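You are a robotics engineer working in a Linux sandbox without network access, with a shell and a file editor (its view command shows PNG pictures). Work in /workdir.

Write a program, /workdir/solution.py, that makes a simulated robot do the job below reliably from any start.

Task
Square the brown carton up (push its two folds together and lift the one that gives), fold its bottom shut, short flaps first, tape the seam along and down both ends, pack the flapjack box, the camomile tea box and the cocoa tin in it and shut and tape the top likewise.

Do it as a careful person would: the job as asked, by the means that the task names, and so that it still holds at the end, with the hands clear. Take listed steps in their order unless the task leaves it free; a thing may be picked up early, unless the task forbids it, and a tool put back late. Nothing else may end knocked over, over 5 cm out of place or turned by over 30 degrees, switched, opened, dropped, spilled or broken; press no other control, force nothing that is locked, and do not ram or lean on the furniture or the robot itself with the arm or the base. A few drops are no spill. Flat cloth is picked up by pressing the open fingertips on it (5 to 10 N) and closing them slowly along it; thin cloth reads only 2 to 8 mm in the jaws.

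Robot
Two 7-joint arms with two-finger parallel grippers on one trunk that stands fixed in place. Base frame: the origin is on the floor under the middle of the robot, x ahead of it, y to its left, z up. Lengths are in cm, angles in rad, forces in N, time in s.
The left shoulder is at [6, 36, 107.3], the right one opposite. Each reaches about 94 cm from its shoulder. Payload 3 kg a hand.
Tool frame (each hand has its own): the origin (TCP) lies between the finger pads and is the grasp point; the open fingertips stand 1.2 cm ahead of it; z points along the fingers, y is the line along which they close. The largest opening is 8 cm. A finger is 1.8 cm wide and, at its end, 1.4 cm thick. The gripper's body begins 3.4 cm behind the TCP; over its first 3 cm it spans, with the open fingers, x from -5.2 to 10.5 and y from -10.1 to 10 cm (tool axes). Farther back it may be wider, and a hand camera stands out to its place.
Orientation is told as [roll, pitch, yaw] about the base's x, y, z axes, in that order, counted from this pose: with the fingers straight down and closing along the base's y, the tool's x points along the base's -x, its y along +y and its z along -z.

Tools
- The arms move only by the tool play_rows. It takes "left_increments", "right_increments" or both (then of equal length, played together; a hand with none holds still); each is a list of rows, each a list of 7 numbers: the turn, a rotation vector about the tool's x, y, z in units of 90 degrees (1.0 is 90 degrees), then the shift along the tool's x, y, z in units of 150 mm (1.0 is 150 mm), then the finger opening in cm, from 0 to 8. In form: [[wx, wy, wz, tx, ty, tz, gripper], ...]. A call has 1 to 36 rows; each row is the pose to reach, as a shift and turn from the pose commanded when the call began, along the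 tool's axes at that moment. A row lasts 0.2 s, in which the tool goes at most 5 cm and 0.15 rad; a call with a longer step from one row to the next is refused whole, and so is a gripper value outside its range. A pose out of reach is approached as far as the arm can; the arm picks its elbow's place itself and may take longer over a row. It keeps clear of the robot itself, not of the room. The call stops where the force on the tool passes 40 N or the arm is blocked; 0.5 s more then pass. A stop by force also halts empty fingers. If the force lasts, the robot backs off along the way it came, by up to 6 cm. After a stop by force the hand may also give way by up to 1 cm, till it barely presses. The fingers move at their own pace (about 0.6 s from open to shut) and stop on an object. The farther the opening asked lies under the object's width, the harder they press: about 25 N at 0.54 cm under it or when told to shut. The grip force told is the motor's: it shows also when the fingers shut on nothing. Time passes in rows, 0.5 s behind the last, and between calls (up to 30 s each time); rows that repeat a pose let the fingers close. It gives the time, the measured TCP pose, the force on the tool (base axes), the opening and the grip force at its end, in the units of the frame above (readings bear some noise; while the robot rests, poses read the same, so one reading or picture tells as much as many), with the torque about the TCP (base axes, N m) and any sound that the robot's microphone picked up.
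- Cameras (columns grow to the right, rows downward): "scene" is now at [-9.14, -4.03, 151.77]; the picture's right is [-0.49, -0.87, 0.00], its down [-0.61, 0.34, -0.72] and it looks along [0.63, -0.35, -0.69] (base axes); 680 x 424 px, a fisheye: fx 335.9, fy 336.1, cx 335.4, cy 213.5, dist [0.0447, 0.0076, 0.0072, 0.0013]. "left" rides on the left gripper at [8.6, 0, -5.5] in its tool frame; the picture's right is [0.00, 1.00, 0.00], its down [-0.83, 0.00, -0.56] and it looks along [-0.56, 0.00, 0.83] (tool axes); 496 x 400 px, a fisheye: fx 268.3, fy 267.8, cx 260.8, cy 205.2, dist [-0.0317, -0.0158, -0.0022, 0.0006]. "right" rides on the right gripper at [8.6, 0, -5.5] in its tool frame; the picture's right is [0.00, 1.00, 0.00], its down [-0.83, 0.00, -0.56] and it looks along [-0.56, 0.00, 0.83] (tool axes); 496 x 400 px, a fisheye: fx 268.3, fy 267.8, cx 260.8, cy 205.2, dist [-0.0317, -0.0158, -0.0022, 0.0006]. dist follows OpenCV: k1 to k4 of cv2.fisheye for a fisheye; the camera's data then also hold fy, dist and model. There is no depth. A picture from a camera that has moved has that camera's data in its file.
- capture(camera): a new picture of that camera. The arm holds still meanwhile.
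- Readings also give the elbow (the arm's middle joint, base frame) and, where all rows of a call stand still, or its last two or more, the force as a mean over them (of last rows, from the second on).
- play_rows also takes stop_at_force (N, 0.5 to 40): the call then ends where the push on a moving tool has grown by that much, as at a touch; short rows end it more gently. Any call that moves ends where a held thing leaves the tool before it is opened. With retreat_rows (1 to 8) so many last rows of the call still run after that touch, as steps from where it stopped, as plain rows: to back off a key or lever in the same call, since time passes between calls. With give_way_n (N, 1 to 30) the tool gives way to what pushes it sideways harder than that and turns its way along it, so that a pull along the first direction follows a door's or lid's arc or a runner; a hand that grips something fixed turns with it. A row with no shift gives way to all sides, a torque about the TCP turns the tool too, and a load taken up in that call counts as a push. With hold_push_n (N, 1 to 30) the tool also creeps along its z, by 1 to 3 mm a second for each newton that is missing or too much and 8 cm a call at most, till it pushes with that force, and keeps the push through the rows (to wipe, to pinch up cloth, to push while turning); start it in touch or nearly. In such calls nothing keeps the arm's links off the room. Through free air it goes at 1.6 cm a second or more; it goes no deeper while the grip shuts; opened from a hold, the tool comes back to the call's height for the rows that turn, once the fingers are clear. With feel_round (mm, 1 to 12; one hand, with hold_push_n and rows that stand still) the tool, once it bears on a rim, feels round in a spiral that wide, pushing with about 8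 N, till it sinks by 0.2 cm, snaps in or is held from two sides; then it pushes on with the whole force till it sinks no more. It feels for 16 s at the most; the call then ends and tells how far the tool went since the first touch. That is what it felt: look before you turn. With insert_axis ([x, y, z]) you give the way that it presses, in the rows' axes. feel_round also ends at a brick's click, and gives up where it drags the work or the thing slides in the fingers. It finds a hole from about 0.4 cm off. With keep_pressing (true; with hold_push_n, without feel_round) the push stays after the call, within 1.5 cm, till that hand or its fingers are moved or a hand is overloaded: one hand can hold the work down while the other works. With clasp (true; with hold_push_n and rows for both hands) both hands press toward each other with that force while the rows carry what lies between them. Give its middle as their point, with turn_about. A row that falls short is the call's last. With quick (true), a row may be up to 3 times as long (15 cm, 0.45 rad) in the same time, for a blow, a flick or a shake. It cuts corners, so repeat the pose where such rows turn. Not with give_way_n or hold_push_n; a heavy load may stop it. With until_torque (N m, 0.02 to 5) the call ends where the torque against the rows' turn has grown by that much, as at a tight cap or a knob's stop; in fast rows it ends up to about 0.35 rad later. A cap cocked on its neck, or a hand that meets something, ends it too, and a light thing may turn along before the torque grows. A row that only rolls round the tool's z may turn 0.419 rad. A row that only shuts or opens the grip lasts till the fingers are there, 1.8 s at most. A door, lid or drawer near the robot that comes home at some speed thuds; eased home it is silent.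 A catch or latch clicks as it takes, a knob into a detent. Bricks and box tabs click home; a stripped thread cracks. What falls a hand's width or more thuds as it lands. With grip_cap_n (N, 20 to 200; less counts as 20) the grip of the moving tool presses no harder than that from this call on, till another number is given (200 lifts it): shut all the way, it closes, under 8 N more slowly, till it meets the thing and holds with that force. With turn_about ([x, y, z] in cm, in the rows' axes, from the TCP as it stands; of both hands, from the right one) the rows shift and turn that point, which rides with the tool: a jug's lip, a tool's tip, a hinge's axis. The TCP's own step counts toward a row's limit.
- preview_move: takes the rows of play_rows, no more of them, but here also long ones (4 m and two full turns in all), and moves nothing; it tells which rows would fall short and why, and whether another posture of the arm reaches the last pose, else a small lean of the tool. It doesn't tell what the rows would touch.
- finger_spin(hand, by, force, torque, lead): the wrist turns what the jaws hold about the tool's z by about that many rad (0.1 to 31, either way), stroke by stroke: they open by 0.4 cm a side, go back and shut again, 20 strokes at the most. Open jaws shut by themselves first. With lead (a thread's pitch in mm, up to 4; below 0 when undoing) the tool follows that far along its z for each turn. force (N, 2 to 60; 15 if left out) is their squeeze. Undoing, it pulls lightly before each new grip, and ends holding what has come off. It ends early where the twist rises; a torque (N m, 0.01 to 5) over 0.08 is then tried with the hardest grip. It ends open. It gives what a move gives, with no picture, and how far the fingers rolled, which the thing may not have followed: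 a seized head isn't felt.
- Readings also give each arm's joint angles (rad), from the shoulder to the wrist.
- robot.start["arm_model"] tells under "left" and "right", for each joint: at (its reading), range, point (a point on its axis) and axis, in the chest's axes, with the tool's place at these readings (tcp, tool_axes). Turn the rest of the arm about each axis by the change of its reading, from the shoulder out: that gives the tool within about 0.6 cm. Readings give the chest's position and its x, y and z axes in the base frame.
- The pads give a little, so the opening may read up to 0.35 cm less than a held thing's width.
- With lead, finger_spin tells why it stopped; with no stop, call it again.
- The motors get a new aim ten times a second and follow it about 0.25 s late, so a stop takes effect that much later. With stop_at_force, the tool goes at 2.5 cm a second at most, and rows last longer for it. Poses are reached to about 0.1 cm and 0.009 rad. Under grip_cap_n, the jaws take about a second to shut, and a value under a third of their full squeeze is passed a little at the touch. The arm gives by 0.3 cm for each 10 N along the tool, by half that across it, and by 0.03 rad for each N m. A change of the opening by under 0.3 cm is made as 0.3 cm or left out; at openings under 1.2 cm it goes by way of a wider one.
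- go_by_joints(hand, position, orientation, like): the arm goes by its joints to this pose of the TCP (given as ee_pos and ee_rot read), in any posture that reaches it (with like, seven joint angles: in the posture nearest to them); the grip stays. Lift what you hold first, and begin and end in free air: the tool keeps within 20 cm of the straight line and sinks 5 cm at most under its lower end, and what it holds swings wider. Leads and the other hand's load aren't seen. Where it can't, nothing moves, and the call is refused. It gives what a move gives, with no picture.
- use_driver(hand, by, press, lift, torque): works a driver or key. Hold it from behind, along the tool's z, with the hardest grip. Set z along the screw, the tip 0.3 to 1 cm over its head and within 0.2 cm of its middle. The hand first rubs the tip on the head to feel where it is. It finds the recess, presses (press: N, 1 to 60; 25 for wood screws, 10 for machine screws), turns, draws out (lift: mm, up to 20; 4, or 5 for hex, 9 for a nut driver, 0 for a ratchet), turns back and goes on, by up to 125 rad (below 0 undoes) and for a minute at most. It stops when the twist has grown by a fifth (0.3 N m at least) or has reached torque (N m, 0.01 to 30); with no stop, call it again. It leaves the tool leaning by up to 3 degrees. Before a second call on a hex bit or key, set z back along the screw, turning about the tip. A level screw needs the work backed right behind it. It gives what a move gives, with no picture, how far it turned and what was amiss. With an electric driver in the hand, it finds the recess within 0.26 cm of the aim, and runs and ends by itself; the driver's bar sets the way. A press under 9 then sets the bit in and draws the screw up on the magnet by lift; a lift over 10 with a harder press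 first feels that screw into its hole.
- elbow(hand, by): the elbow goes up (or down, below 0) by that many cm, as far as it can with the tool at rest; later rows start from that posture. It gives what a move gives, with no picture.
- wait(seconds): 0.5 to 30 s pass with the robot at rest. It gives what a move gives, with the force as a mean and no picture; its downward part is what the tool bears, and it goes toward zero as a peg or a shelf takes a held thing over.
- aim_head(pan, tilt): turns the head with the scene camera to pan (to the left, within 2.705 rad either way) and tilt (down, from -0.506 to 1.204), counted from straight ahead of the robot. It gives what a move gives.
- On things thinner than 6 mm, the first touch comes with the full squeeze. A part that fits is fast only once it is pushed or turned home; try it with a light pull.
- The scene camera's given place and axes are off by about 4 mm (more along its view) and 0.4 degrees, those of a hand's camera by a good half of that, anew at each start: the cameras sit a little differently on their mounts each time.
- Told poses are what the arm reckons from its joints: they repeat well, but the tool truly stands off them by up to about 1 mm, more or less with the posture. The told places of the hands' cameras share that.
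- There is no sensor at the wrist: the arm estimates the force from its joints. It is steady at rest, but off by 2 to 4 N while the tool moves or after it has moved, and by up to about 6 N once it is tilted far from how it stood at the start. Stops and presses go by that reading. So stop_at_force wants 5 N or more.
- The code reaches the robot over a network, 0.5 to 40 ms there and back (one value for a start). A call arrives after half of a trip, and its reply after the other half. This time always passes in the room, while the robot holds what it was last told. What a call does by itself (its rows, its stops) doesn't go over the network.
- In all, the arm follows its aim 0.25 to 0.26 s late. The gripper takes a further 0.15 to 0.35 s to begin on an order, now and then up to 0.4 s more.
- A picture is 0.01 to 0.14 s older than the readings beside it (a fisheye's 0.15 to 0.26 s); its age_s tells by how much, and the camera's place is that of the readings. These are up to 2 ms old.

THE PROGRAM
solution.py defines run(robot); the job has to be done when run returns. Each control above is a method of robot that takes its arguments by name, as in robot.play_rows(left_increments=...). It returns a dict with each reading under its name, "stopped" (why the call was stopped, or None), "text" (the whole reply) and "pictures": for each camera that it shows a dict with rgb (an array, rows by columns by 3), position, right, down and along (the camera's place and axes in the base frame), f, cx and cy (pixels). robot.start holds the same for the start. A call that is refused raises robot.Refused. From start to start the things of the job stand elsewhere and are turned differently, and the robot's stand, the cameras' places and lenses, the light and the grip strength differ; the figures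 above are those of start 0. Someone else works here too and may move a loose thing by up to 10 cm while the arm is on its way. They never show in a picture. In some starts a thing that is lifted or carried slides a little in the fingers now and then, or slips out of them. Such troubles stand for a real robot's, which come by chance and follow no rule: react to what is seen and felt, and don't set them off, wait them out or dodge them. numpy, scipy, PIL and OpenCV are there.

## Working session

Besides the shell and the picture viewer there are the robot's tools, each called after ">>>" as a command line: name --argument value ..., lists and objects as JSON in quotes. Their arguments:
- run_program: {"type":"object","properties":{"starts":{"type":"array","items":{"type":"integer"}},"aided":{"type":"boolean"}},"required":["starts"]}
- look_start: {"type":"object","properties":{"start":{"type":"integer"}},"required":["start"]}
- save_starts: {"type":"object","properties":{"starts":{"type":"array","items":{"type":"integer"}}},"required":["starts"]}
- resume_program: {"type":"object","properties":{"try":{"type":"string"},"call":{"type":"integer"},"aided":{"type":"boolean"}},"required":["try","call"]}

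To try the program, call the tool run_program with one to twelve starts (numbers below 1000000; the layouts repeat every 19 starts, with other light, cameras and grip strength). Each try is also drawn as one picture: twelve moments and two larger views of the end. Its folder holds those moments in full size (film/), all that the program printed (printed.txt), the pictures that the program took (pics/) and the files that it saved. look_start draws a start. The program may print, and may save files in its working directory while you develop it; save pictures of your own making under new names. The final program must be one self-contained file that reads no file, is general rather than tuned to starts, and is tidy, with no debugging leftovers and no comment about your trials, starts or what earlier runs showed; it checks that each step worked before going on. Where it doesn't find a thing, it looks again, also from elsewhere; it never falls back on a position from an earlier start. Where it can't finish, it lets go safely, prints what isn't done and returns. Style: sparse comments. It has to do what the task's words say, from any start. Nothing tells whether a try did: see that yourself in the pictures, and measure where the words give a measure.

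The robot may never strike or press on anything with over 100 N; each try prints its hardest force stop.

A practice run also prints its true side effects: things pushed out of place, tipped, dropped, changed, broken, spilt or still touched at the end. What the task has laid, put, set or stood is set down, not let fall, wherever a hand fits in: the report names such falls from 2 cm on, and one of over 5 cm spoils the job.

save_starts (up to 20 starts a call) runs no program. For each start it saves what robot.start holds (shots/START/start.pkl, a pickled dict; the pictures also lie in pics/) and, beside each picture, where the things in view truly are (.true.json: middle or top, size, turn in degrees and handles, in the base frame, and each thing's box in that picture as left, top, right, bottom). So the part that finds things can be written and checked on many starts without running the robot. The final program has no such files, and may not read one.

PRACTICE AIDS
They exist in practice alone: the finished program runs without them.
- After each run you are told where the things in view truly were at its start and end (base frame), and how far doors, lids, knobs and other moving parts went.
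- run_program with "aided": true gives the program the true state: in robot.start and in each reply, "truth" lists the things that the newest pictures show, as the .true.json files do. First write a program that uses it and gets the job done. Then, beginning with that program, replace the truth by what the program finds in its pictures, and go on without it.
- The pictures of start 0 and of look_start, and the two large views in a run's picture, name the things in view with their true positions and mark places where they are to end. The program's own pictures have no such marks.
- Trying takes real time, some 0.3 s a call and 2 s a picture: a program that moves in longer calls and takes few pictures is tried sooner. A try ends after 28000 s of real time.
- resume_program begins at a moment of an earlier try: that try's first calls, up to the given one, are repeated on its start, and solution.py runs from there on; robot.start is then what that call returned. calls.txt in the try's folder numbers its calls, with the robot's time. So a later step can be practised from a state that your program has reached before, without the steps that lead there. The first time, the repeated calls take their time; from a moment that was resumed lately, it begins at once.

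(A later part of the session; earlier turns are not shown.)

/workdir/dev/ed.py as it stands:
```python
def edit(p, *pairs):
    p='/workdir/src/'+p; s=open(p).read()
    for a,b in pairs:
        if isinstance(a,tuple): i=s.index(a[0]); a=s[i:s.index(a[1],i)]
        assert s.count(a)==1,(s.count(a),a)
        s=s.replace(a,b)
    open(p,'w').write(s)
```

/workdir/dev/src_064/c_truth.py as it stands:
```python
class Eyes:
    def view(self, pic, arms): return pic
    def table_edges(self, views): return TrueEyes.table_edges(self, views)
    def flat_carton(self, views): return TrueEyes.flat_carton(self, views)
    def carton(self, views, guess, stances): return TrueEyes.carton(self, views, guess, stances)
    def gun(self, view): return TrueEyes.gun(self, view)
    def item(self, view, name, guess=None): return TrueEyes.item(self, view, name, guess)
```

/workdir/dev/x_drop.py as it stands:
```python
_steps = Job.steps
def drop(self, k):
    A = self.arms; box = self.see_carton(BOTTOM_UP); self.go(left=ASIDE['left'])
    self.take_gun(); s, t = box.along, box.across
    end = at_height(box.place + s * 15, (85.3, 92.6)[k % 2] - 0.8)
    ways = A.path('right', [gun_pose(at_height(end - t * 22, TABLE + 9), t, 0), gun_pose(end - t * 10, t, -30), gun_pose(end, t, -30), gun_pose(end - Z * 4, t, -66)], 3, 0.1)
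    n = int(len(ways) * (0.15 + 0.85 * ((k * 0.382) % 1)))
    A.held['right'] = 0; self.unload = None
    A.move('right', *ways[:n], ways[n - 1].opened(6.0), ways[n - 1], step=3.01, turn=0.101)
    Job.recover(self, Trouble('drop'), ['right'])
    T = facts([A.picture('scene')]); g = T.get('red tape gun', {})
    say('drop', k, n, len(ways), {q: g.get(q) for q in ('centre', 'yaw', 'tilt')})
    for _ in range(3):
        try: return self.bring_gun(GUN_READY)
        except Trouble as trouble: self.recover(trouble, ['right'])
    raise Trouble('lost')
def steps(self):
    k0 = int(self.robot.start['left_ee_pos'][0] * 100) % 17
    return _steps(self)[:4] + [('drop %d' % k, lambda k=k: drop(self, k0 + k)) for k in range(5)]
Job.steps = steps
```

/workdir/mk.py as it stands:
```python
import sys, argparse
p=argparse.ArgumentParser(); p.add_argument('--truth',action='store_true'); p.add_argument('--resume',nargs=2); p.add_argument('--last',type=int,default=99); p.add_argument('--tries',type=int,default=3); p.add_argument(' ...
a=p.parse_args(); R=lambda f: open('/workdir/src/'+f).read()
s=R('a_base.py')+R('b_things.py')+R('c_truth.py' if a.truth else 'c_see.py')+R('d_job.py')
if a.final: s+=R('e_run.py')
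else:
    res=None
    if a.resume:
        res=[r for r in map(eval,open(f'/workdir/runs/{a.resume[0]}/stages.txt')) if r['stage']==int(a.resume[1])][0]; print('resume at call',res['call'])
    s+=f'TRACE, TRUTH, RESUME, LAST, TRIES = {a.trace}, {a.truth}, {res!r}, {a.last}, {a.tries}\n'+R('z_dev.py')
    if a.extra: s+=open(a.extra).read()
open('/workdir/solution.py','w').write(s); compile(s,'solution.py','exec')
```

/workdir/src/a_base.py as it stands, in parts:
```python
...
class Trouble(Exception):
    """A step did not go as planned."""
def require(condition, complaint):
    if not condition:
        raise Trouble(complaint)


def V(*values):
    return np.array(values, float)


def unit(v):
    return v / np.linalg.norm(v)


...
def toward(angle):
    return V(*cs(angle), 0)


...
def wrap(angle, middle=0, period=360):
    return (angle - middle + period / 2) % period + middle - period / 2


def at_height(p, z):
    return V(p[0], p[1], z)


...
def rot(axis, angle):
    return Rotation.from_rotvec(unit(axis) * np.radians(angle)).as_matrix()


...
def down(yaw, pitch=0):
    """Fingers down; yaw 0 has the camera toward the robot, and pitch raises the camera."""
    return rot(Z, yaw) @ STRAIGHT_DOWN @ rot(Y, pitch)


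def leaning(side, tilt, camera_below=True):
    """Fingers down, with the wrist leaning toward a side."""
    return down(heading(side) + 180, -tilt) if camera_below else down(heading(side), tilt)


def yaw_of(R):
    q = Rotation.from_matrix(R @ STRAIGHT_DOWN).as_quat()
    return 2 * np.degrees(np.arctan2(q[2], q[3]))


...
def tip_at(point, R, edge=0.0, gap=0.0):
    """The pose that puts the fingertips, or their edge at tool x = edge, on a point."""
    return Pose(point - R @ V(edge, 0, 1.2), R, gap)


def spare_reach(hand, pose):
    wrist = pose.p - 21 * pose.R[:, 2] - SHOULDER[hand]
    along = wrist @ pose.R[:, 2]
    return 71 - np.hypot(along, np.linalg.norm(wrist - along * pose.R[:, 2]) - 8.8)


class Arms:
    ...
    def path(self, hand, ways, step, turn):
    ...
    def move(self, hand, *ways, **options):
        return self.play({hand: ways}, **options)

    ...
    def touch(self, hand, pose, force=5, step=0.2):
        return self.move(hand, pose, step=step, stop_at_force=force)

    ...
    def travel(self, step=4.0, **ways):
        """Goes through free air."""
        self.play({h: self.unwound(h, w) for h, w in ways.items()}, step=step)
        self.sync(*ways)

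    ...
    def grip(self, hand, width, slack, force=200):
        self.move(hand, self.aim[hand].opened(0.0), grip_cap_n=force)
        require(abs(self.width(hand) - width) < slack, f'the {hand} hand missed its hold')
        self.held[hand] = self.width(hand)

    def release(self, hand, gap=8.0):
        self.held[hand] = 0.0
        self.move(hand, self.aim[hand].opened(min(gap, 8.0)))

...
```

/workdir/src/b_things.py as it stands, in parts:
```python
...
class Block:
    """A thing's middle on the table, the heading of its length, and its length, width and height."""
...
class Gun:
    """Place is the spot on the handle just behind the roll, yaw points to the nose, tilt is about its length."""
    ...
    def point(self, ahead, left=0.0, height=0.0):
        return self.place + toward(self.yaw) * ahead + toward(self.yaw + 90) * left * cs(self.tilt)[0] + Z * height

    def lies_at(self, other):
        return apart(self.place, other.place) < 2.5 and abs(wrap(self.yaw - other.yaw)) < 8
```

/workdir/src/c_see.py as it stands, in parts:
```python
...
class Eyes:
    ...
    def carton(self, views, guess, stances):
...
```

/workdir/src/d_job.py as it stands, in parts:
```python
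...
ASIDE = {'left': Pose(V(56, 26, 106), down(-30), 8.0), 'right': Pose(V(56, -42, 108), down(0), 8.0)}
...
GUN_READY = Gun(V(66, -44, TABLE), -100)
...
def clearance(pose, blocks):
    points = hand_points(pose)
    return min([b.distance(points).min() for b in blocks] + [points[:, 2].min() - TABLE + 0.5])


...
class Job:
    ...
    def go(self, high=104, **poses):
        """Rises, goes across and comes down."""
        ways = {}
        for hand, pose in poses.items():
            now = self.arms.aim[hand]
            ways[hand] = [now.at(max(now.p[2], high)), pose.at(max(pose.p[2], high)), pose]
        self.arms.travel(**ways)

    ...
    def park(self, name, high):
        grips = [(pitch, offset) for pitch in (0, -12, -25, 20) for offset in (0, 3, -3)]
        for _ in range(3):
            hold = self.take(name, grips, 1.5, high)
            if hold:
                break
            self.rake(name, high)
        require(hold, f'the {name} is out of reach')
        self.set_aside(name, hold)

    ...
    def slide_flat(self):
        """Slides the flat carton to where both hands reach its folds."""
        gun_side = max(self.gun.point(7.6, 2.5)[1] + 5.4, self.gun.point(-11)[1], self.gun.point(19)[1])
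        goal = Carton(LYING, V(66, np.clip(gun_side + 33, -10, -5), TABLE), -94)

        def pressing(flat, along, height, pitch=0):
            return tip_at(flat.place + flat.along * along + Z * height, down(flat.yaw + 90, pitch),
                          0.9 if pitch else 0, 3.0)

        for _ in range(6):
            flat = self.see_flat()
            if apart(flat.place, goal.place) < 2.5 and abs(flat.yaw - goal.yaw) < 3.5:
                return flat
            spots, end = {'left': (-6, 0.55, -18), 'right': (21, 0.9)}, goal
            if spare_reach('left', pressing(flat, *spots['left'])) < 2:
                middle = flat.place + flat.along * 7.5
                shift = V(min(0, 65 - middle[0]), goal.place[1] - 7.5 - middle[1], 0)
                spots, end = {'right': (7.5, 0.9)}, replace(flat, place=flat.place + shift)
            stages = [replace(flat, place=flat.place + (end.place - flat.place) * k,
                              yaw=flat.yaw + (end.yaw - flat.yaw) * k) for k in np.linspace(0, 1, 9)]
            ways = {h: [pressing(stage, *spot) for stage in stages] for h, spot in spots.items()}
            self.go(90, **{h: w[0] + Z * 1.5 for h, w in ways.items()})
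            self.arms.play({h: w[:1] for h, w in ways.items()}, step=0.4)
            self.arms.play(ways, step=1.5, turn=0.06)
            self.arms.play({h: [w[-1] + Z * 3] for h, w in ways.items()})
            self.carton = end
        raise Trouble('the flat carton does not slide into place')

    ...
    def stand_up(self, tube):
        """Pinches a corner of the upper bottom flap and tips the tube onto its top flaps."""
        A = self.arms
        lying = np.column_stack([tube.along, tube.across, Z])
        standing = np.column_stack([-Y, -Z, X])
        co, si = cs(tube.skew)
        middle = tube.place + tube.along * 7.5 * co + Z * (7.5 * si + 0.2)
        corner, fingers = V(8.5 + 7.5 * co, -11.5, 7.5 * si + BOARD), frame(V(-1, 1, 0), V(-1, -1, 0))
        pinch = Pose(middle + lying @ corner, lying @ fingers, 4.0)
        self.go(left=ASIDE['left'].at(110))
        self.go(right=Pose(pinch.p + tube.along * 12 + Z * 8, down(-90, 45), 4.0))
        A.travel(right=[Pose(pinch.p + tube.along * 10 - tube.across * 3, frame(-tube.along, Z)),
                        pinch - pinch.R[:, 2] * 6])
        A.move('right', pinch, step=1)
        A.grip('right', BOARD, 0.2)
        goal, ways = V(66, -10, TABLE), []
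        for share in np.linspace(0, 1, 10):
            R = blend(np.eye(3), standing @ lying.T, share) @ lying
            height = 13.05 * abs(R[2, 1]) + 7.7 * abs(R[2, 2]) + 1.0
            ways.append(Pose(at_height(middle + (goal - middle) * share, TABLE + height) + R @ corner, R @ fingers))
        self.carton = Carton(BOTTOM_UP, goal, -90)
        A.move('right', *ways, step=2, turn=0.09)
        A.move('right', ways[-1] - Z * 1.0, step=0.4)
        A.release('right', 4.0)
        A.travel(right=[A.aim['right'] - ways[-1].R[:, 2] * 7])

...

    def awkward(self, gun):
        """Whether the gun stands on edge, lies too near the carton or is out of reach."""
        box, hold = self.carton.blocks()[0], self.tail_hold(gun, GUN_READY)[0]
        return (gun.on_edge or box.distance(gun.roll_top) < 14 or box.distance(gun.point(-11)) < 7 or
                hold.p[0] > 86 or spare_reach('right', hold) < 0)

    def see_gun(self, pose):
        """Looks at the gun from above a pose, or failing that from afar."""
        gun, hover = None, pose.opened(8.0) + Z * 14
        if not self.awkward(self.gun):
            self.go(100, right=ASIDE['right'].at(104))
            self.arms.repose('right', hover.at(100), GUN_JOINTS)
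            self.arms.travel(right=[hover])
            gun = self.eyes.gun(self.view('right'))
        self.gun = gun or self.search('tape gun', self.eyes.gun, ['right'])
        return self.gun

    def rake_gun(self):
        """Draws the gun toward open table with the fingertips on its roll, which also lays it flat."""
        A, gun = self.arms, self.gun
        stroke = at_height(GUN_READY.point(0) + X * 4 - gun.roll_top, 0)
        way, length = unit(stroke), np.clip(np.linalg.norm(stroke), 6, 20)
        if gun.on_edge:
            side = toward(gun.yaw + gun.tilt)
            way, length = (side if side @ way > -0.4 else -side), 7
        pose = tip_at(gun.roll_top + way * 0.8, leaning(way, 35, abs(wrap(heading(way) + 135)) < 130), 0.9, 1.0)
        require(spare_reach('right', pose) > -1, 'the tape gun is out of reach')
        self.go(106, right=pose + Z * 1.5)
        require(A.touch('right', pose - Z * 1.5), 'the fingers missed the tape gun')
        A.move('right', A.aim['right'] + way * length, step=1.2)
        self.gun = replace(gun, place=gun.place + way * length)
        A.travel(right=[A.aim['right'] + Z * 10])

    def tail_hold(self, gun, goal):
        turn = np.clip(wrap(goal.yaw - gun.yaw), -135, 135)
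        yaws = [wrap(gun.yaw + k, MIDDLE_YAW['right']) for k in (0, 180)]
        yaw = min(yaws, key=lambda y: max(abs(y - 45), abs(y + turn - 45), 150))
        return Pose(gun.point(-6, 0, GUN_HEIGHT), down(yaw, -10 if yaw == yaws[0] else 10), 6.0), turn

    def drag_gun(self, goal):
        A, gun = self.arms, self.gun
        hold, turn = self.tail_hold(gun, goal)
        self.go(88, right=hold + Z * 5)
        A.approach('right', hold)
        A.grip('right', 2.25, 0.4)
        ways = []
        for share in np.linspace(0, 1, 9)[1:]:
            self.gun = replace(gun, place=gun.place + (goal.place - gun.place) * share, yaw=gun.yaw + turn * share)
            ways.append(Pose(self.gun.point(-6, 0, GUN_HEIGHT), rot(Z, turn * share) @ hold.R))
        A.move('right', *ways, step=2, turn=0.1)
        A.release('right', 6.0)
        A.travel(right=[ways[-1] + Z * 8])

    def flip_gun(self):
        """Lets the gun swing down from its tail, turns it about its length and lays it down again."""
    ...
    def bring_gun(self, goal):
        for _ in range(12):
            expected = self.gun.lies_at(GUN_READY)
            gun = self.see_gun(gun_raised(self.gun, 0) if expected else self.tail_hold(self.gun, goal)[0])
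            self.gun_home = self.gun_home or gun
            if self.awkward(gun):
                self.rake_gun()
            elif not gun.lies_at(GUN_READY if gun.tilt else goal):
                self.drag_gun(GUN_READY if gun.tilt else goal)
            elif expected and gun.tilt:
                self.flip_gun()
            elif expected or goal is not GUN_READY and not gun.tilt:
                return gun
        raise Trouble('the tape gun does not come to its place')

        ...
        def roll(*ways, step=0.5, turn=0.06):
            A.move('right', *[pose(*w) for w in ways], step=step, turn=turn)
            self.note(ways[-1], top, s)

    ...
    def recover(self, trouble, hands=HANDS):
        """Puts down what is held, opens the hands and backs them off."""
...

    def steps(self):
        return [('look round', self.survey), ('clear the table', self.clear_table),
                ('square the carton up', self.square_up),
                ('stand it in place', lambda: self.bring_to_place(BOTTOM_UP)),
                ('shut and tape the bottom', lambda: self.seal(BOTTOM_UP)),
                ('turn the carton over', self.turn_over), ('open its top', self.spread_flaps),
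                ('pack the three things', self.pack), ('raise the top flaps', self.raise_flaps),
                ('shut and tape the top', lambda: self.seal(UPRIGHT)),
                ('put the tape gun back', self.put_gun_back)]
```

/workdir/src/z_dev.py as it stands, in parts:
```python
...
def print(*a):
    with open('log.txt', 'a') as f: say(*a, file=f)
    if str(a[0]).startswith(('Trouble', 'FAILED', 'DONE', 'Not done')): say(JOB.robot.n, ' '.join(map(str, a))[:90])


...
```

View /tmp/a.png

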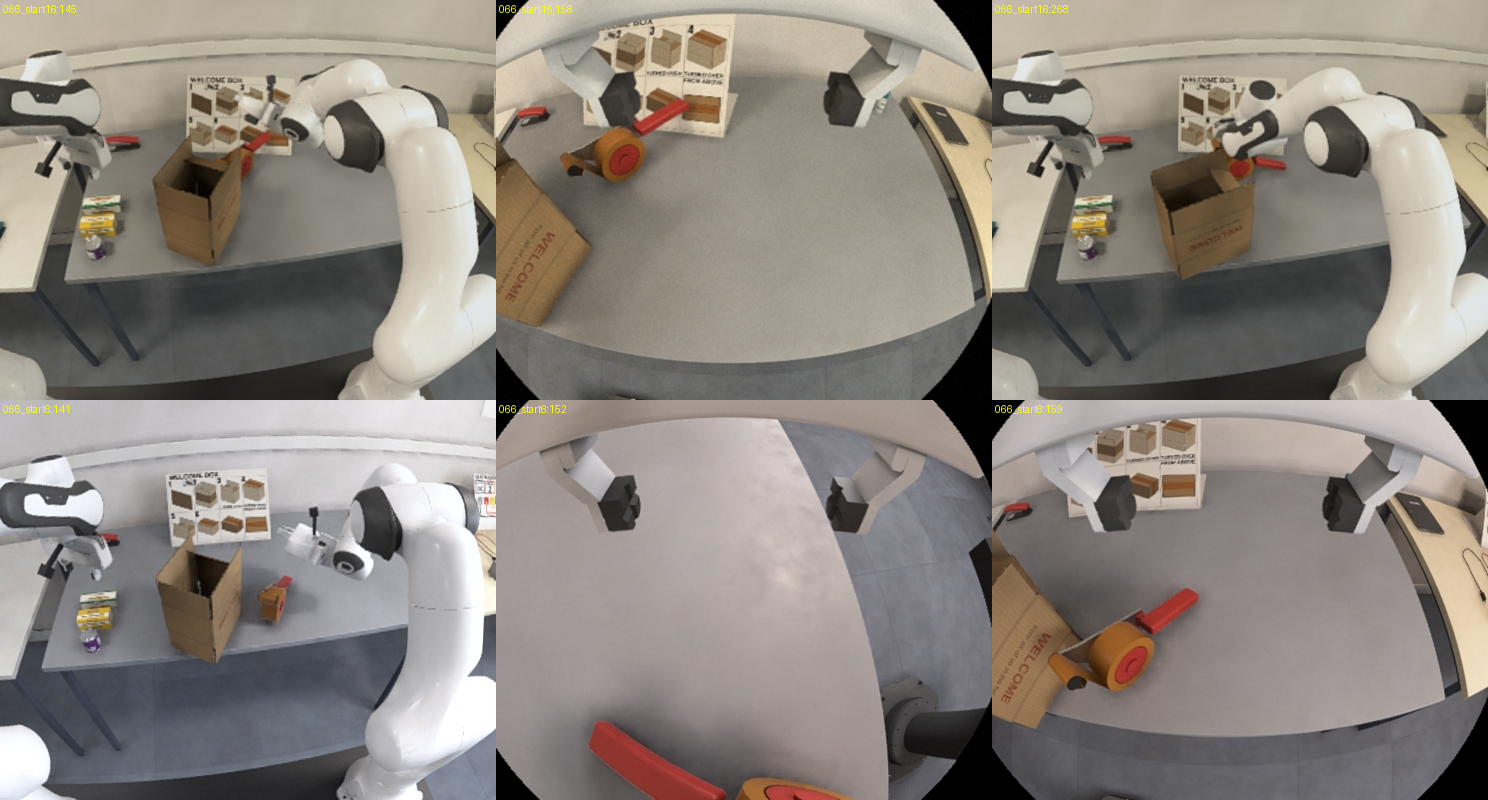

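```bash
cd /workdir; cat > /tmp/e1.py <<'EOF'
exec(open('dev/ed.py').read())
edit('d_job.py',
(("    def awkward(self, gun):", "    def see_gun"), '''    def awkward(self, gun):
        """Whether the gun's tail lies too near the carton or out of reach."""
        hold = self.tail_hold(gun, GUN_READY)[0]
        return clearance(hold, self.carton.blocks()) < 1.5 or hold.p[0] > 86 or spare_reach('right', hold) < 0

'''),
(("    def rake_gun(self):", "    def tail_hold"), '''    def rake_gun(self):
        """Draws the gun toward open table with the fingertips on its roll."""
        A, gun = self.arms, self.gun
        stroke = at_height(GUN_READY.point(0) + X * 4 - gun.roll_top, 0)
        stroke = unit(stroke) * np.clip(np.linalg.norm(stroke), 6, 22)
        blocks = self.carton.blocks() + [Block(gun.point(16), gun.yaw, (7, 6, 16 if gun.on_edge else 5))]

        def room(pose):
            return min(clearance(pose, blocks), clearance(pose + stroke / 2, blocks[:-1]),
                       spare_reach('right', pose) + 1, 3) - abs(yaw_of(pose.R) - 20) / 200 - pose.R[2, 2]

        pose = max((tip_at(gun.roll_top, rot(toward(side + 90), tilt) @ down(yaw), gap=1.0)
                    for side in (-170, -135, -100) for tilt in (0, 18, 35) for yaw in range(-60, 151, 30)), key=room)
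        require(spare_reach('right', pose) > -1, 'the tape gun is out of reach')
        self.go(106, right=pose + Z * 2)
        require(A.touch('right', pose - Z * 1.5), 'the fingers missed the tape gun')
        press = A.aim['right'] - Z * 0.4
        self.gun = replace(gun, place=gun.place + stroke)
        A.move('right', press, press + stroke, step=1.2)
        A.travel(right=[A.aim['right'] + Z * 10])

    def topple_gun(self):
        """Tips a gun that stands on edge onto its plate."""
        gun = self.gun
        way = toward(gun.yaw + gun.tilt)
        start, end = (tip_at(gun.roll_top + way * k - Z * below, down(gun.yaw + 15)) for k, below in ((-5.5, 2.8), (4, 0)))
        self.go(96, right=start)
        self.arms.move('right', end, step=0.8)
        self.gun = Gun(gun.place + way * 9, gun.yaw)
        self.arms.travel(right=[end + Z * 10])

'''),
("        A.grip('right', 2.25, 0.4)\n        ways = []", "        A.grip('right', 3.0 if gun.on_edge else 2.25, 0.4)\n        ways = []"),
(("            if self.awkward(gun):\n                self.rake_gun()", "        raise Trouble('the tape gun does not come"), '''            room = toward(GUN_READY.yaw + gun.tilt) * 8 * gun.on_edge
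            target = replace(GUN_READY, place=GUN_READY.place - room) if gun.tilt else goal
            if self.awkward(gun):
                self.rake_gun()
            elif not gun.lies_at(target):
                self.drag_gun(target)
            elif gun.on_edge:
                self.topple_gun()
            elif expected and gun.tilt:
                self.flip_gun()
            elif expected or target is self.gun_home:
                return gun
'''),
("for _ in range(12):\n            expected", "for _ in range(14):\n            expected"),
("        A.move('right', ways[-1] - Z * 1.0, step=0.4)\n        A.release('right', 4.0)", "        A.touch('right', ways[-1] - Z * 1.0, 12, 0.3)\n        A.release('right', 4.0)"),
(("            spots, end = {'left': (-6, 0.55, -18)", "            stages = [replace(flat"), '''            reach = next((k for k in (21, 18, 15) if (flat.place + flat.along * k)[0] > self.front + 3), 12)
            spots, end = {'left': (-6, 0.55, -18), 'right': (reach, 0.9)}, goal
            if spare_reach('left', pressing(flat, *spots['left'])) < 2:
                middle = flat.place + flat.along * 7.5
                shift = V(min(0, 65 - middle[0]), goal.place[1] - 7.5 - middle[1], 0)
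                ends = [replace(flat, place=flat.place + shift + V(-0.3, 1, 0) * k) for k in range(12)]
                end = next((e for e in ends if spare_reach('left', pressing(e, *spots['left'])) > 4), ends[-1])
                spots = {'right': (7.5, 0.9)}
'''),
)
EOF
python /tmp/e1.py
cat > src/e_run.py <<'EOF'

def run(robot):
    job = Job(robot)
    steps = job.steps()
    while steps and job.attempt(steps[0][1]):
        steps.pop(0)
    if steps:
        print('Not done:', '; '.join(name for name, _ in steps))
        job.give_up()
    else:
        print('The carton is packed and taped.')
EOF
python - <<'EOF'
import sys; sys.path.insert(0,'/workdir')
exec(open('/workdir/src/a_base.py').read()+open('/workdir/src/b_things.py').read())
for s in (-170,-100): print(s, rot(toward(s+90),35)@down(0)[:,2], leaning(toward(s),35)[:,2])
EOF
```

```text
-170 [ 0.56486252  0.0996005  -0.81915204] [ 0.56486252  0.0996005  -0.81915204]
-100 [ 0.0996005   0.56486252 -0.81915204] [ 0.0996005   0.56486252 -0.81915204]
```

```bash
cd /workdir; cat > /tmp/e1.py <<'EOF'
exec(open('dev/ed.py').read())
edit('d_job.py',
("abs(yaw_of(pose.R) - 20) / 200", "abs(wrap(yaw_of(pose.R) - 20)) / 200"),
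("Z * below, down(gun.yaw + 15)) for k", "Z * below, down(gun.yaw)) for k"),
("    def steps(self):", '''    def attempt(self, step):
        for _ in range(4):
            try:
                step()
                return True
            except (Trouble, self.robot.Refused) as trouble:
                self.recover(trouble)
        return False

    def steps(self):'''))
EOF
python /tmp/e1.py
cat > src/e_run.py <<'EOF'

def run(robot):
    job = Job(robot)
    steps = job.steps()
    while steps and job.attempt(steps[0][1]):
        steps.pop(0)
    if not steps:
        print('The carton is packed and taped.')
        return
    print('Not done:', '; '.join(name for name, _ in steps))
    if job.gun_home and len(steps) > 1:
        job.attempt(job.put_gun_back)
    job.attempt(lambda: job.go(**ASIDE))
EOF
sed -i 's/for _ in range(3):$/for _ in range(2):/' dev/x_drop.py
python mk.py --extra dev/x_drop.py
```

```text
(no output)
```

>>> run_program --starts '[16,17,18,6]' --aided true

```text
start 16: the program ran to its end; ended at 379 s after 195 calls; force stops 0; side effects: none; picture: runs/067_start16/film.png
truly, at the start (base frame, cm): brown carton middle [69.0, -30.2, 74.2], turned -85.0 degrees; flapjack box middle [69.4, -3.5, 76.1], turned 75.0 degrees; brown carton inside top [64.0, -30.7, 81.8], turned -85.0 degrees; camomile tea box middle [69.4, 13.3, 76.4], turned -134.0 degrees; cocoa tin middle [53.3, -3.2, 76.8], turned 31.0 degrees; brown carton front bottom flap middle [59.6, -31.1, 74.2], turned to 0.0 degrees (shut 90.0, open 0.0); brown carton back bottom flap middle [61.0, -46.0, 75.1], turned to 0.0 degrees (shut 90.0, open 0.0); brown carton left bottom flap middle [59.7, -27.6, 74.8], turned to 0.0 degrees (shut 90.0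, open 0.0); brown carton back wall middle [70.4, -45.1, 75.1], turned to 178.0 degrees (shut 90.0, open 0.0); brown carton left wall middle [68.6, -26.7, 74.8], turned to 2.0 degrees (shut 90.0, open 0.0); brown carton left top flap middle [77.6, -25.9, 74.8], turned to 0.0 degrees (shut 90.0, open 0.0); brown carton front top flap middle [78.3, -29.3, 74.2], turned to 0.0 degrees (shut 90.0, open 0.0); brown carton back top flap middle [79.7, -44.3, 75.1], turned to 0.0 degrees (shut 90.0, open 0.0)
truly, at the end (base frame, cm): brown carton middle [58.0, -9.7, 87.1], turned -27.0 degrees; flapjack box middle [75.1, 30.7, 76.1], turned 91.0 degrees; brown carton inside top [61.5, -2.9, 92.1], turned -27.0 degrees; camomile tea box middle [65.5, 30.7, 76.4], turned -90.0 degrees; cocoa tin middle [56.0, 30.3, 76.8], turned 1.0 degrees; brown carton right bottom flap middle [69.2, -6.6, 94.4], turned to 57.1 degrees (shut 90.0, open 0.0); brown carton front bottom flap middle [58.0, -9.7, 96.5], turned to -0.3 degrees (shut 90.0, open 0.0); brown carton left bottom flap middle [52.1, 2.0, 96.1], turned to 0.0 degrees (shut 90.0, open 0.0); brown carton back bottom flap middle [66.2, 3.5, 96.5], turned to -2.7 degrees (shut 90.0, open 0.0); brown carton right wall middle [71.9, -8.3, 87.1], turned to 85.4 degrees (shut 90.0, open 0.0); brown carton left wall middle [52.1, 2.0, 87.1], turned to 85.4 degrees (shut 90.0, open 0.0); brown carton back wall middle [66.1, 3.4, 87.1], turned to 94.6 degrees (shut 90.0, open 0.0); brown carton right top flap middle [71.9, -8.3, 78.2], turned to -0.0 degrees (shut 90.0, open 0.0); brown carton left top flap middle [52.1, 2.0, 78.2], turned to 0.0 degrees (shut 90.0, open 0.0); brown carton back top flap middle [66.1, 3.3, 77.8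], turned to 0.5 degrees (shut 90.0, open 0.0); brown carton front top flap middle [58.0, -9.6, 77.8], turned to 1.1 degrees (shut 90.0, open 0.0)
truly, parts that move: brown carton front bottom flap turns from 90 (shut) to 0 (open) degrees: 0 at the start, -0.3 to 0.2 on the way, -0.3 at the end; brown carton back bottom flap turns from 90 (shut) to 0 (open) degrees: 0 at the start, -2.7 to 0 on the way, -2.7 at the end; brown carton left bottom flap turns from 90 (shut) to 0 (open) degrees: 0 at the start, 0 to 0 on the way, 0 at the end; brown carton back wall turns from 90 (shut) to 0 (open) degrees: 178 at the start, 88.6 to 178 on the way, 94.6 at the end; brown carton left wall turns from 90 (shut) to 0 (open) degrees: 2 at the start, 2 to 91.4 on the way, 85.4 at the end; brown carton left top flap turns from 90 (shut) to 0 (open) degrees: 0 at the start, 0 to 0 on the way, 0 at the end; brown carton front top flap turns from 90 (shut) to 0 (open) degrees: 0 at the start, 0 to 1.4 on the way, 1.1 at the end; brown carton back top flap turns from 90 (shut) to 0 (open) degrees: 0 at the start, 0 to 0.5 on the way, 0.5 at the end
133 Trouble: drop
drop 7 18 25 {'centre': [80.4, -33.3, 76.7], 'yaw': 152.0, 'tilt': 176}
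157 Trouble: the tape gun is not to be seen
165 Trouble: the tape gun is not to be seen
167 Trouble: lost
181 Trouble: the tape gun is not to be seen
194 Trouble: the tape gun is not to be seen
195 FAILED drop 0

start 17: the program ran to its end; ended at 711 s after 350 calls; force stops 0; side effects: none; picture: runs/067_start17/film.png
truly, at the start (base frame, cm): flapjack box middle [59.2, 14.5, 76.1], turned -151.0 degrees; brown carton inside top [72.8, -17.6, 81.8], turned -132.0 degrees; camomile tea box middle [76.8, 4.7, 76.4], turned 124.0 degrees; cocoa tin middle [56.4, -13.4, 76.8], turned -89.0 degrees; brown carton right bottom flap middle [57.5, -28.7, 74.4], turned to -0.0 degrees (shut 90.0, open 0.0); brown carton back bottom flap middle [59.5, -25.8, 75.1], turned to 0.0 degrees (shut 90.0, open 0.0); brown carton back wall middle [66.5, -32.1, 75.1], turned to 178.0 degrees (shut 90.0, open 0.0); brown carton back top flap middle [73.6, -38.3, 75.1], turned to 0.0 degrees (shut 90.0, open 0.0); brown carton front bottom flap middle [69.5, -14.6, 74.2], turned to 0.0 degrees (shut 90.0, open 0.0); brown carton left bottom flap middle [72.1, -12.3, 74.8], turned to 0.0 degrees (shut 90.0, open 0.0); brown carton left wall middle [78.8, -18.2, 74.8], turned to 2.0 degrees (shut 90.0, open 0.0); brown carton front top flap middle [83.5, -27.1, 74.2], turned to 0.0 degrees (shut 90.0, open 0.0); red tape gun middle [70.2, -63.0, 76.9], turned -15.0 degrees
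truly, at the end (base frame, cm): brown carton middle [52.2, -1.8, 87.1], turned -23.0 degrees; flapjack box middle [56.1, 33.0, 76.1], turned -90.0 degrees; brown carton inside top [55.2, 5.3, 92.1], turned -23.0 degrees; camomile tea box middle [75.0, 33.0, 76.4], turned 90.0 degrees; cocoa tin middle [65.5, 33.1, 76.8], turned -118.0 degrees; brown carton back bottom flap middle [59.4, 12.0, 96.5], turned to -3.2 degrees (shut 90.0, open 0.0); brown carton left bottom flap middle [45.5, 9.4, 96.1], turned to 0.0 degrees (shut 90.0, open 0.0); brown carton back wall middle [59.3, 11.8, 87.1], turned to 95.1 degrees (shut 90.0, open 0.0); brown carton left wall middle [45.5, 9.4, 87.1], turned to 84.9 degrees (shut 90.0, open 0.0); brown carton right bottom flap middle [63.3, 2.1, 94.5], turned to 55.6 degrees (shut 90.0, open 0.0); brown carton front bottom flap middle [52.2, -1.8, 96.5], turned to -0.1 degrees (shut 90.0, open 0.0); brown carton back top flap middle [59.3, 11.8, 77.8], turned to 0.6 degrees (shut 90.0, open 0.0); brown carton right wall middle [66.1, 0.7, 87.1], turned to 84.9 degrees (shut 90.0, open 0.0); red tape gun middle [77.6, -8.1, 82.7], turned 167.0 degrees; brown carton left top flap middle [45.5, 9.4, 78.2], turned to 0.0 degrees (shut 90.0, open 0.0); brown carton right top flap middle [66.0, 0.7, 78.2], turned to 1.5 degrees (shut 90.0, open 0.0)
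truly, parts that move: brown carton right bottom flap turns from 90 (shut) to 0 (open) degrees: -0 at the start, -0 to 83.4 on the way, 55.6 at the end; brown carton back bottom flap turns from 90 (shut) to 0 (open) degrees: 0 at the start, -3.5 to 0 on the way, -3.2 at the end; brown carton back wall turns from 90 (shut) to 0 (open) degrees: 178 at the start, 88.8 to 178 on the way, 95.1 at the end; brown carton back top flap turns from 90 (shut) to 0 (open) degrees: 0 at the start, 0 to 0.6 on the way, 0.6 at the end; brown carton front bottom flap turns from 90 (shut) to 0 (open) degrees: 0 at the start, -0.1 to 0.1 on the way, -0.1 at the end; brown carton left bottom flap turns from 90 (shut) to 0 (open) degrees: 0 at the start, 0 to 0 on the way, 0 at the end; brown carton left wall turns from 90 (shut) to 0 (open) degrees: 2 at the start, 2 to 91.2 on the way, 84.9 at the end; brown carton front top flap turns from 90 (shut) to 0 (open) degrees: 0 at the start, 0 to 2 on the way, 0.7 at the end
133 Trouble: drop
drop 10 20 24 {'centre': None, 'yaw': None, 'tilt': None}
220 Trouble: drop
drop 11 8 26 {'centre': [62.8, -27.6, 76.7], 'yaw': 162.0, 'tilt': 176}
278 Trouble: drop
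drop 12 16 26 {'centre': None, 'yaw': None, 'tilt': None}
296 Trouble: the tape gun is not to be seen
309 Trouble: the tape gun is not to be seen
311 Trouble: lost
330 Trouble: the tape gun is not to be seen
349 Trouble: the tape gun is not to be seen
350 FAILED drop 2

start 18: the program ran to its end; ended at 1135 s after 528 calls; force stops 1, the hardest at 48 N; side effects: none; picture: runs/067_start18/film.png
truly, at the start (base frame, cm): brown carton middle [64.1, -24.8, 74.2], turned -67.0 degrees; flapjack box middle [66.6, 19.5, 76.1], turned 26.0 degrees; brown carton inside top [59.6, -26.7, 81.8], turned -67.0 degrees; camomile tea box middle [82.1, 7.9, 76.4], turned -139.0 degrees; cocoa tin middle [69.7, 4.4, 76.8], turned -72.0 degrees; brown carton back bottom flap middle [61.4, -42.2, 75.1], turned to 0.0 degrees (shut 90.0, open 0.0); brown carton front bottom flap middle [55.5, -28.5, 74.2], turned to 0.0 degrees (shut 90.0, open 0.0); brown carton left bottom flap middle [54.5, -25.1, 74.8], turned to 0.0 degrees (shut 90.0, open 0.0); brown carton back wall middle [70.0, -38.5, 75.1], turned to 178.0 degrees (shut 90.0, open 0.0); brown carton left wall middle [62.7, -21.5, 74.8], turned to 2.0 degrees (shut 90.0, open 0.0); brown carton back top flap middle [78.6, -34.8, 75.1], turned to 0.0 degrees (shut 90.0, open 0.0); red tape gun middle [74.4, -58.0, 76.9], turned 17.0 degrees; brown carton front top flap middle [72.7, -21.1, 74.2], turned to 0.0 degrees (shut 90.0, open 0.0); brown carton left top flap middle [71.0, -18.0, 74.8], turned to 0.0 degrees (shut 90.0, open 0.0)
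truly, at the end (base frame, cm): brown carton middle [54.4, -5.6, 87.1], turned -20.0 degrees; flapjack box middle [65.5, 33.2, 76.1], turned 90.0 degrees; brown carton inside top [57.0, 1.6, 92.1], turned -20.0 degrees; camomile tea box middle [75.2, 33.1, 76.4], turned -90.0 degrees; cocoa tin middle [56.2, 33.1, 76.8], turned -101.0 degrees; brown carton back bottom flap middle [61.9, 8.2, 96.5], turned to -5.9 degrees (shut 90.0, open 0.0); brown carton left bottom flap middle [47.6, 5.0, 96.1], turned to 0.0 degrees (shut 90.0, open 0.0); brown carton back wall middle [61.8, 7.8, 87.1], turned to 99.0 degrees (shut 90.0, open 0.0); brown carton right bottom flap middle [66.2, -1.5, 95.0], turned to 45.2 degrees (shut 90.0, open 0.0); brown carton front bottom flap middle [54.4, -5.6, 96.5], turned to 0.9 degrees (shut 90.0, open 0.0); brown carton left wall middle [47.6, 5.0, 87.1], turned to 81.0 degrees (shut 90.0, open 0.0); brown carton right wall middle [68.6, -2.8, 87.1], turned to 81.0 degrees (shut 90.0, open 0.0); brown carton back top flap middle [61.8, 7.7, 77.8], turned to 1.3 degrees (shut 90.0, open 0.0); brown carton left top flap middle [47.6, 5.0, 78.2], turned to 0.0 degrees (shut 90.0, open 0.0); brown carton right top flap middle [68.5, -2.8, 78.2], turned to 1.5 degrees (shut 90.0, open 0.0); red tape gun middle [72.5, -47.2, 76.7], turned 143.0 degrees
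truly, parts that move: brown carton back bottom flap turns from 90 (shut) to 0 (open) degrees: 0 at the start, -6.3 to 0 on the way, -5.9 at the end; brown carton front bottom flap turns from 90 (shut) to 0 (open) degrees: 0 at the start, -0.2 to 0.9 on the way, 0.9 at the end; brown carton left bottom flap turns from 90 (shut) to 0 (open) degrees: 0 at the start, 0 to 0 on the way, 0 at the end; brown carton back wall turns from 90 (shut) to 0 (open) degrees: 178 at the start, 88.9 to 178 on the way, 99 at the end; brown carton left wall turns from 90 (shut) to 0 (open) degrees: 2 at the start, 2 to 91.1 on the way, 81 at the end; brown carton back top flap turns from 90 (shut) to 0 (open) degrees: 0 at the start, 0 to 1.3 on the way, 1.3 at the end; brown carton front top flap turns from 90 (shut) to 0 (open) degrees: 0 at the start, 0 to 2.7 on the way, 0.4 at the end; brown carton left top flap turns from 90 (shut) to 0 (open) degrees: 0 at the start, 0 to 0 on the way, 0 at the end
78 Trouble: stopped in row 20 (right hand): the force on the tool passed its limit at 48 N (t
127 Trouble: drop
drop 0 3 24 {'centre': [68.4, -36.5, 76.7], 'yaw': -119.0, 'tilt': 176}
140 Trouble: stopped in row 24 (right hand): the arm was blocked; the commanded pose is now th
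194 Trouble: drop
drop 1 11 24 {'centre': [72.5, -33.7, 76.7], 'yaw': 138.0, 'tilt': 176}
251 Trouble: drop
drop 2 19 24 {'centre': None, 'yaw': None, 'tilt': None}
415 Trouble: the tape gun does not come to its place
499 Trouble: the right hand fell short
501 Trouble: lost
514 Trouble: the tape gun is not to be seen
527 Trouble: the tape gun is not to be seen
528 FAILED drop 2

start 6: the program ran to its end; ended at 1064 s after 495 calls; force stops 0; side effects: none; picture: runs/067_start6/film.png
truly, at the start (base frame, cm): flapjack box middle [79.0, 13.9, 76.1], turned -83.0 degrees; brown carton inside top [70.6, -10.2, 81.8], turned -122.0 degrees; camomile tea box middle [92.0, 15.0, 76.4], turned -123.0 degrees; cocoa tin middle [60.7, 12.8, 76.8], turned 177.0 degrees; brown carton back bottom flap middle [58.8, -20.5, 75.1], turned to 0.0 degrees (shut 90.0, open 0.0); brown carton back wall middle [66.8, -25.5, 75.1], turned to 178.0 degrees (shut 90.0, open 0.0); brown carton right bottom flap middle [57.3, -23.7, 74.4], turned to -0.0 degrees (shut 90.0, open 0.0); brown carton back top flap middle [74.7, -30.5, 75.1], turned to 0.0 degrees (shut 90.0, open 0.0); brown carton front bottom flap middle [66.8, -7.8, 74.2], turned to 0.0 degrees (shut 90.0, open 0.0); brown carton left bottom flap middle [69.0, -5.1, 74.8], turned to 0.0 degrees (shut 90.0, open 0.0); brown carton left wall middle [76.6, -9.9, 74.8], turned to 2.0 degrees (shut 90.0, open 0.0); brown carton front top flap middle [82.7, -17.8, 74.2], turned to 0.0 degrees (shut 90.0, open 0.0); brown carton left top flap middle [84.2, -14.7, 74.8], turned to 0.0 degrees (shut 90.0, open 0.0)
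truly, at the end (base frame, cm): brown carton middle [55.5, -8.0, 87.1], turned -24.0 degrees; flapjack box middle [78.5, 33.0, 76.1], turned -90.0 degrees; brown carton inside top [58.6, -1.0, 92.1], turned -24.0 degrees; camomile tea box middle [68.9, 33.2, 76.4], turned 90.0 degrees; cocoa tin middle [59.4, 33.2, 76.8], turned 147.0 degrees; brown carton back bottom flap middle [63.5, 5.4, 96.5], turned to -4.2 degrees (shut 90.0, open 0.0); brown carton left bottom flap middle [49.2, 3.1, 96.1], turned to 0.0 degrees (shut 90.0, open 0.0); red tape gun middle [92.1, -27.5, 78.9], turned 146.0 degrees; brown carton back wall middle [63.4, 5.1, 87.1], turned to 97.2 degrees (shut 90.0, open 0.0); brown carton left wall middle [49.2, 3.1, 87.1], turned to 82.8 degrees (shut 90.0, open 0.0); brown carton right bottom flap middle [67.3, -4.6, 95.0], turned to 46.4 degrees (shut 90.0, open 0.0); brown carton right wall middle [69.6, -6.0, 87.1], turned to 82.8 degrees (shut 90.0, open 0.0); brown carton front bottom flap middle [55.5, -8.0, 96.5], turned to -0.2 degrees (shut 90.0, open 0.0); brown carton back top flap middle [63.4, 5.1, 77.8], turned to 0.4 degrees (shut 90.0, open 0.0); brown carton left top flap middle [49.2, 3.1, 78.2], turned to 0.0 degrees (shut 90.0, open 0.0); brown carton right top flap middle [69.6, -6.0, 78.2], turned to 1.0 degrees (shut 90.0, open 0.0)
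truly, parts that move: brown carton back bottom flap turns from 90 (shut) to 0 (open) degrees: 0 at the start, -4.2 to 0 on the way, -4.2 at the end; brown carton back wall turns from 90 (shut) to 0 (open) degrees: 178 at the start, 88.7 to 178 on the way, 97.2 at the end; brown carton right bottom flap turns from 90 (shut) to 0 (open) degrees: -0 at the start, -0 to 51.2 on the way, 46.4 at the end; brown carton back top flap turns from 90 (shut) to 0 (open) degrees: 0 at the start, 0 to 0.4 on the way, 0.4 at the end; brown carton front bottom flap turns from 90 (shut) to 0 (open) degrees: 0 at the start, -0.3 to 0.7 on the way, -0.2 at the end; brown carton left bottom flap turns from 90 (shut) to 0 (open) degrees: 0 at the start, 0 to 0 on the way, 0 at the end; brown carton left wall turns from 90 (shut) to 0 (open) degrees: 2 at the start, 2 to 91.3 on the way, 82.8 at the end; brown carton front top flap turns from 90 (shut) to 0 (open) degrees: 0 at the start, 0 to 3.6 on the way, 1.1 at the end
141 Trouble: drop
drop 14 10 24 {'centre': [69.0, -25.1, 78.9], 'yaw': 163.0, 'tilt': 90}
159 Trouble: the right hand missed its hold
170 Trouble: the right hand missed its hold
173 Trouble: lost
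224 Trouble: drop
drop 14 10 24 {'centre': [67.5, -24.7, 78.9], 'yaw': 154.0, 'tilt': 90}
242 Trouble: the right hand missed its hold
299 Trouble: drop
drop 15 18 24 {'centre': None, 'yaw': None, 'tilt': None}
329 Trouble: the right hand fell short
377 Trouble: the right hand fell short
379 Trouble: lost
482 Trouble: the right hand fell short
494 Trouble: the right hand fell short
495 FAILED drop 1
```

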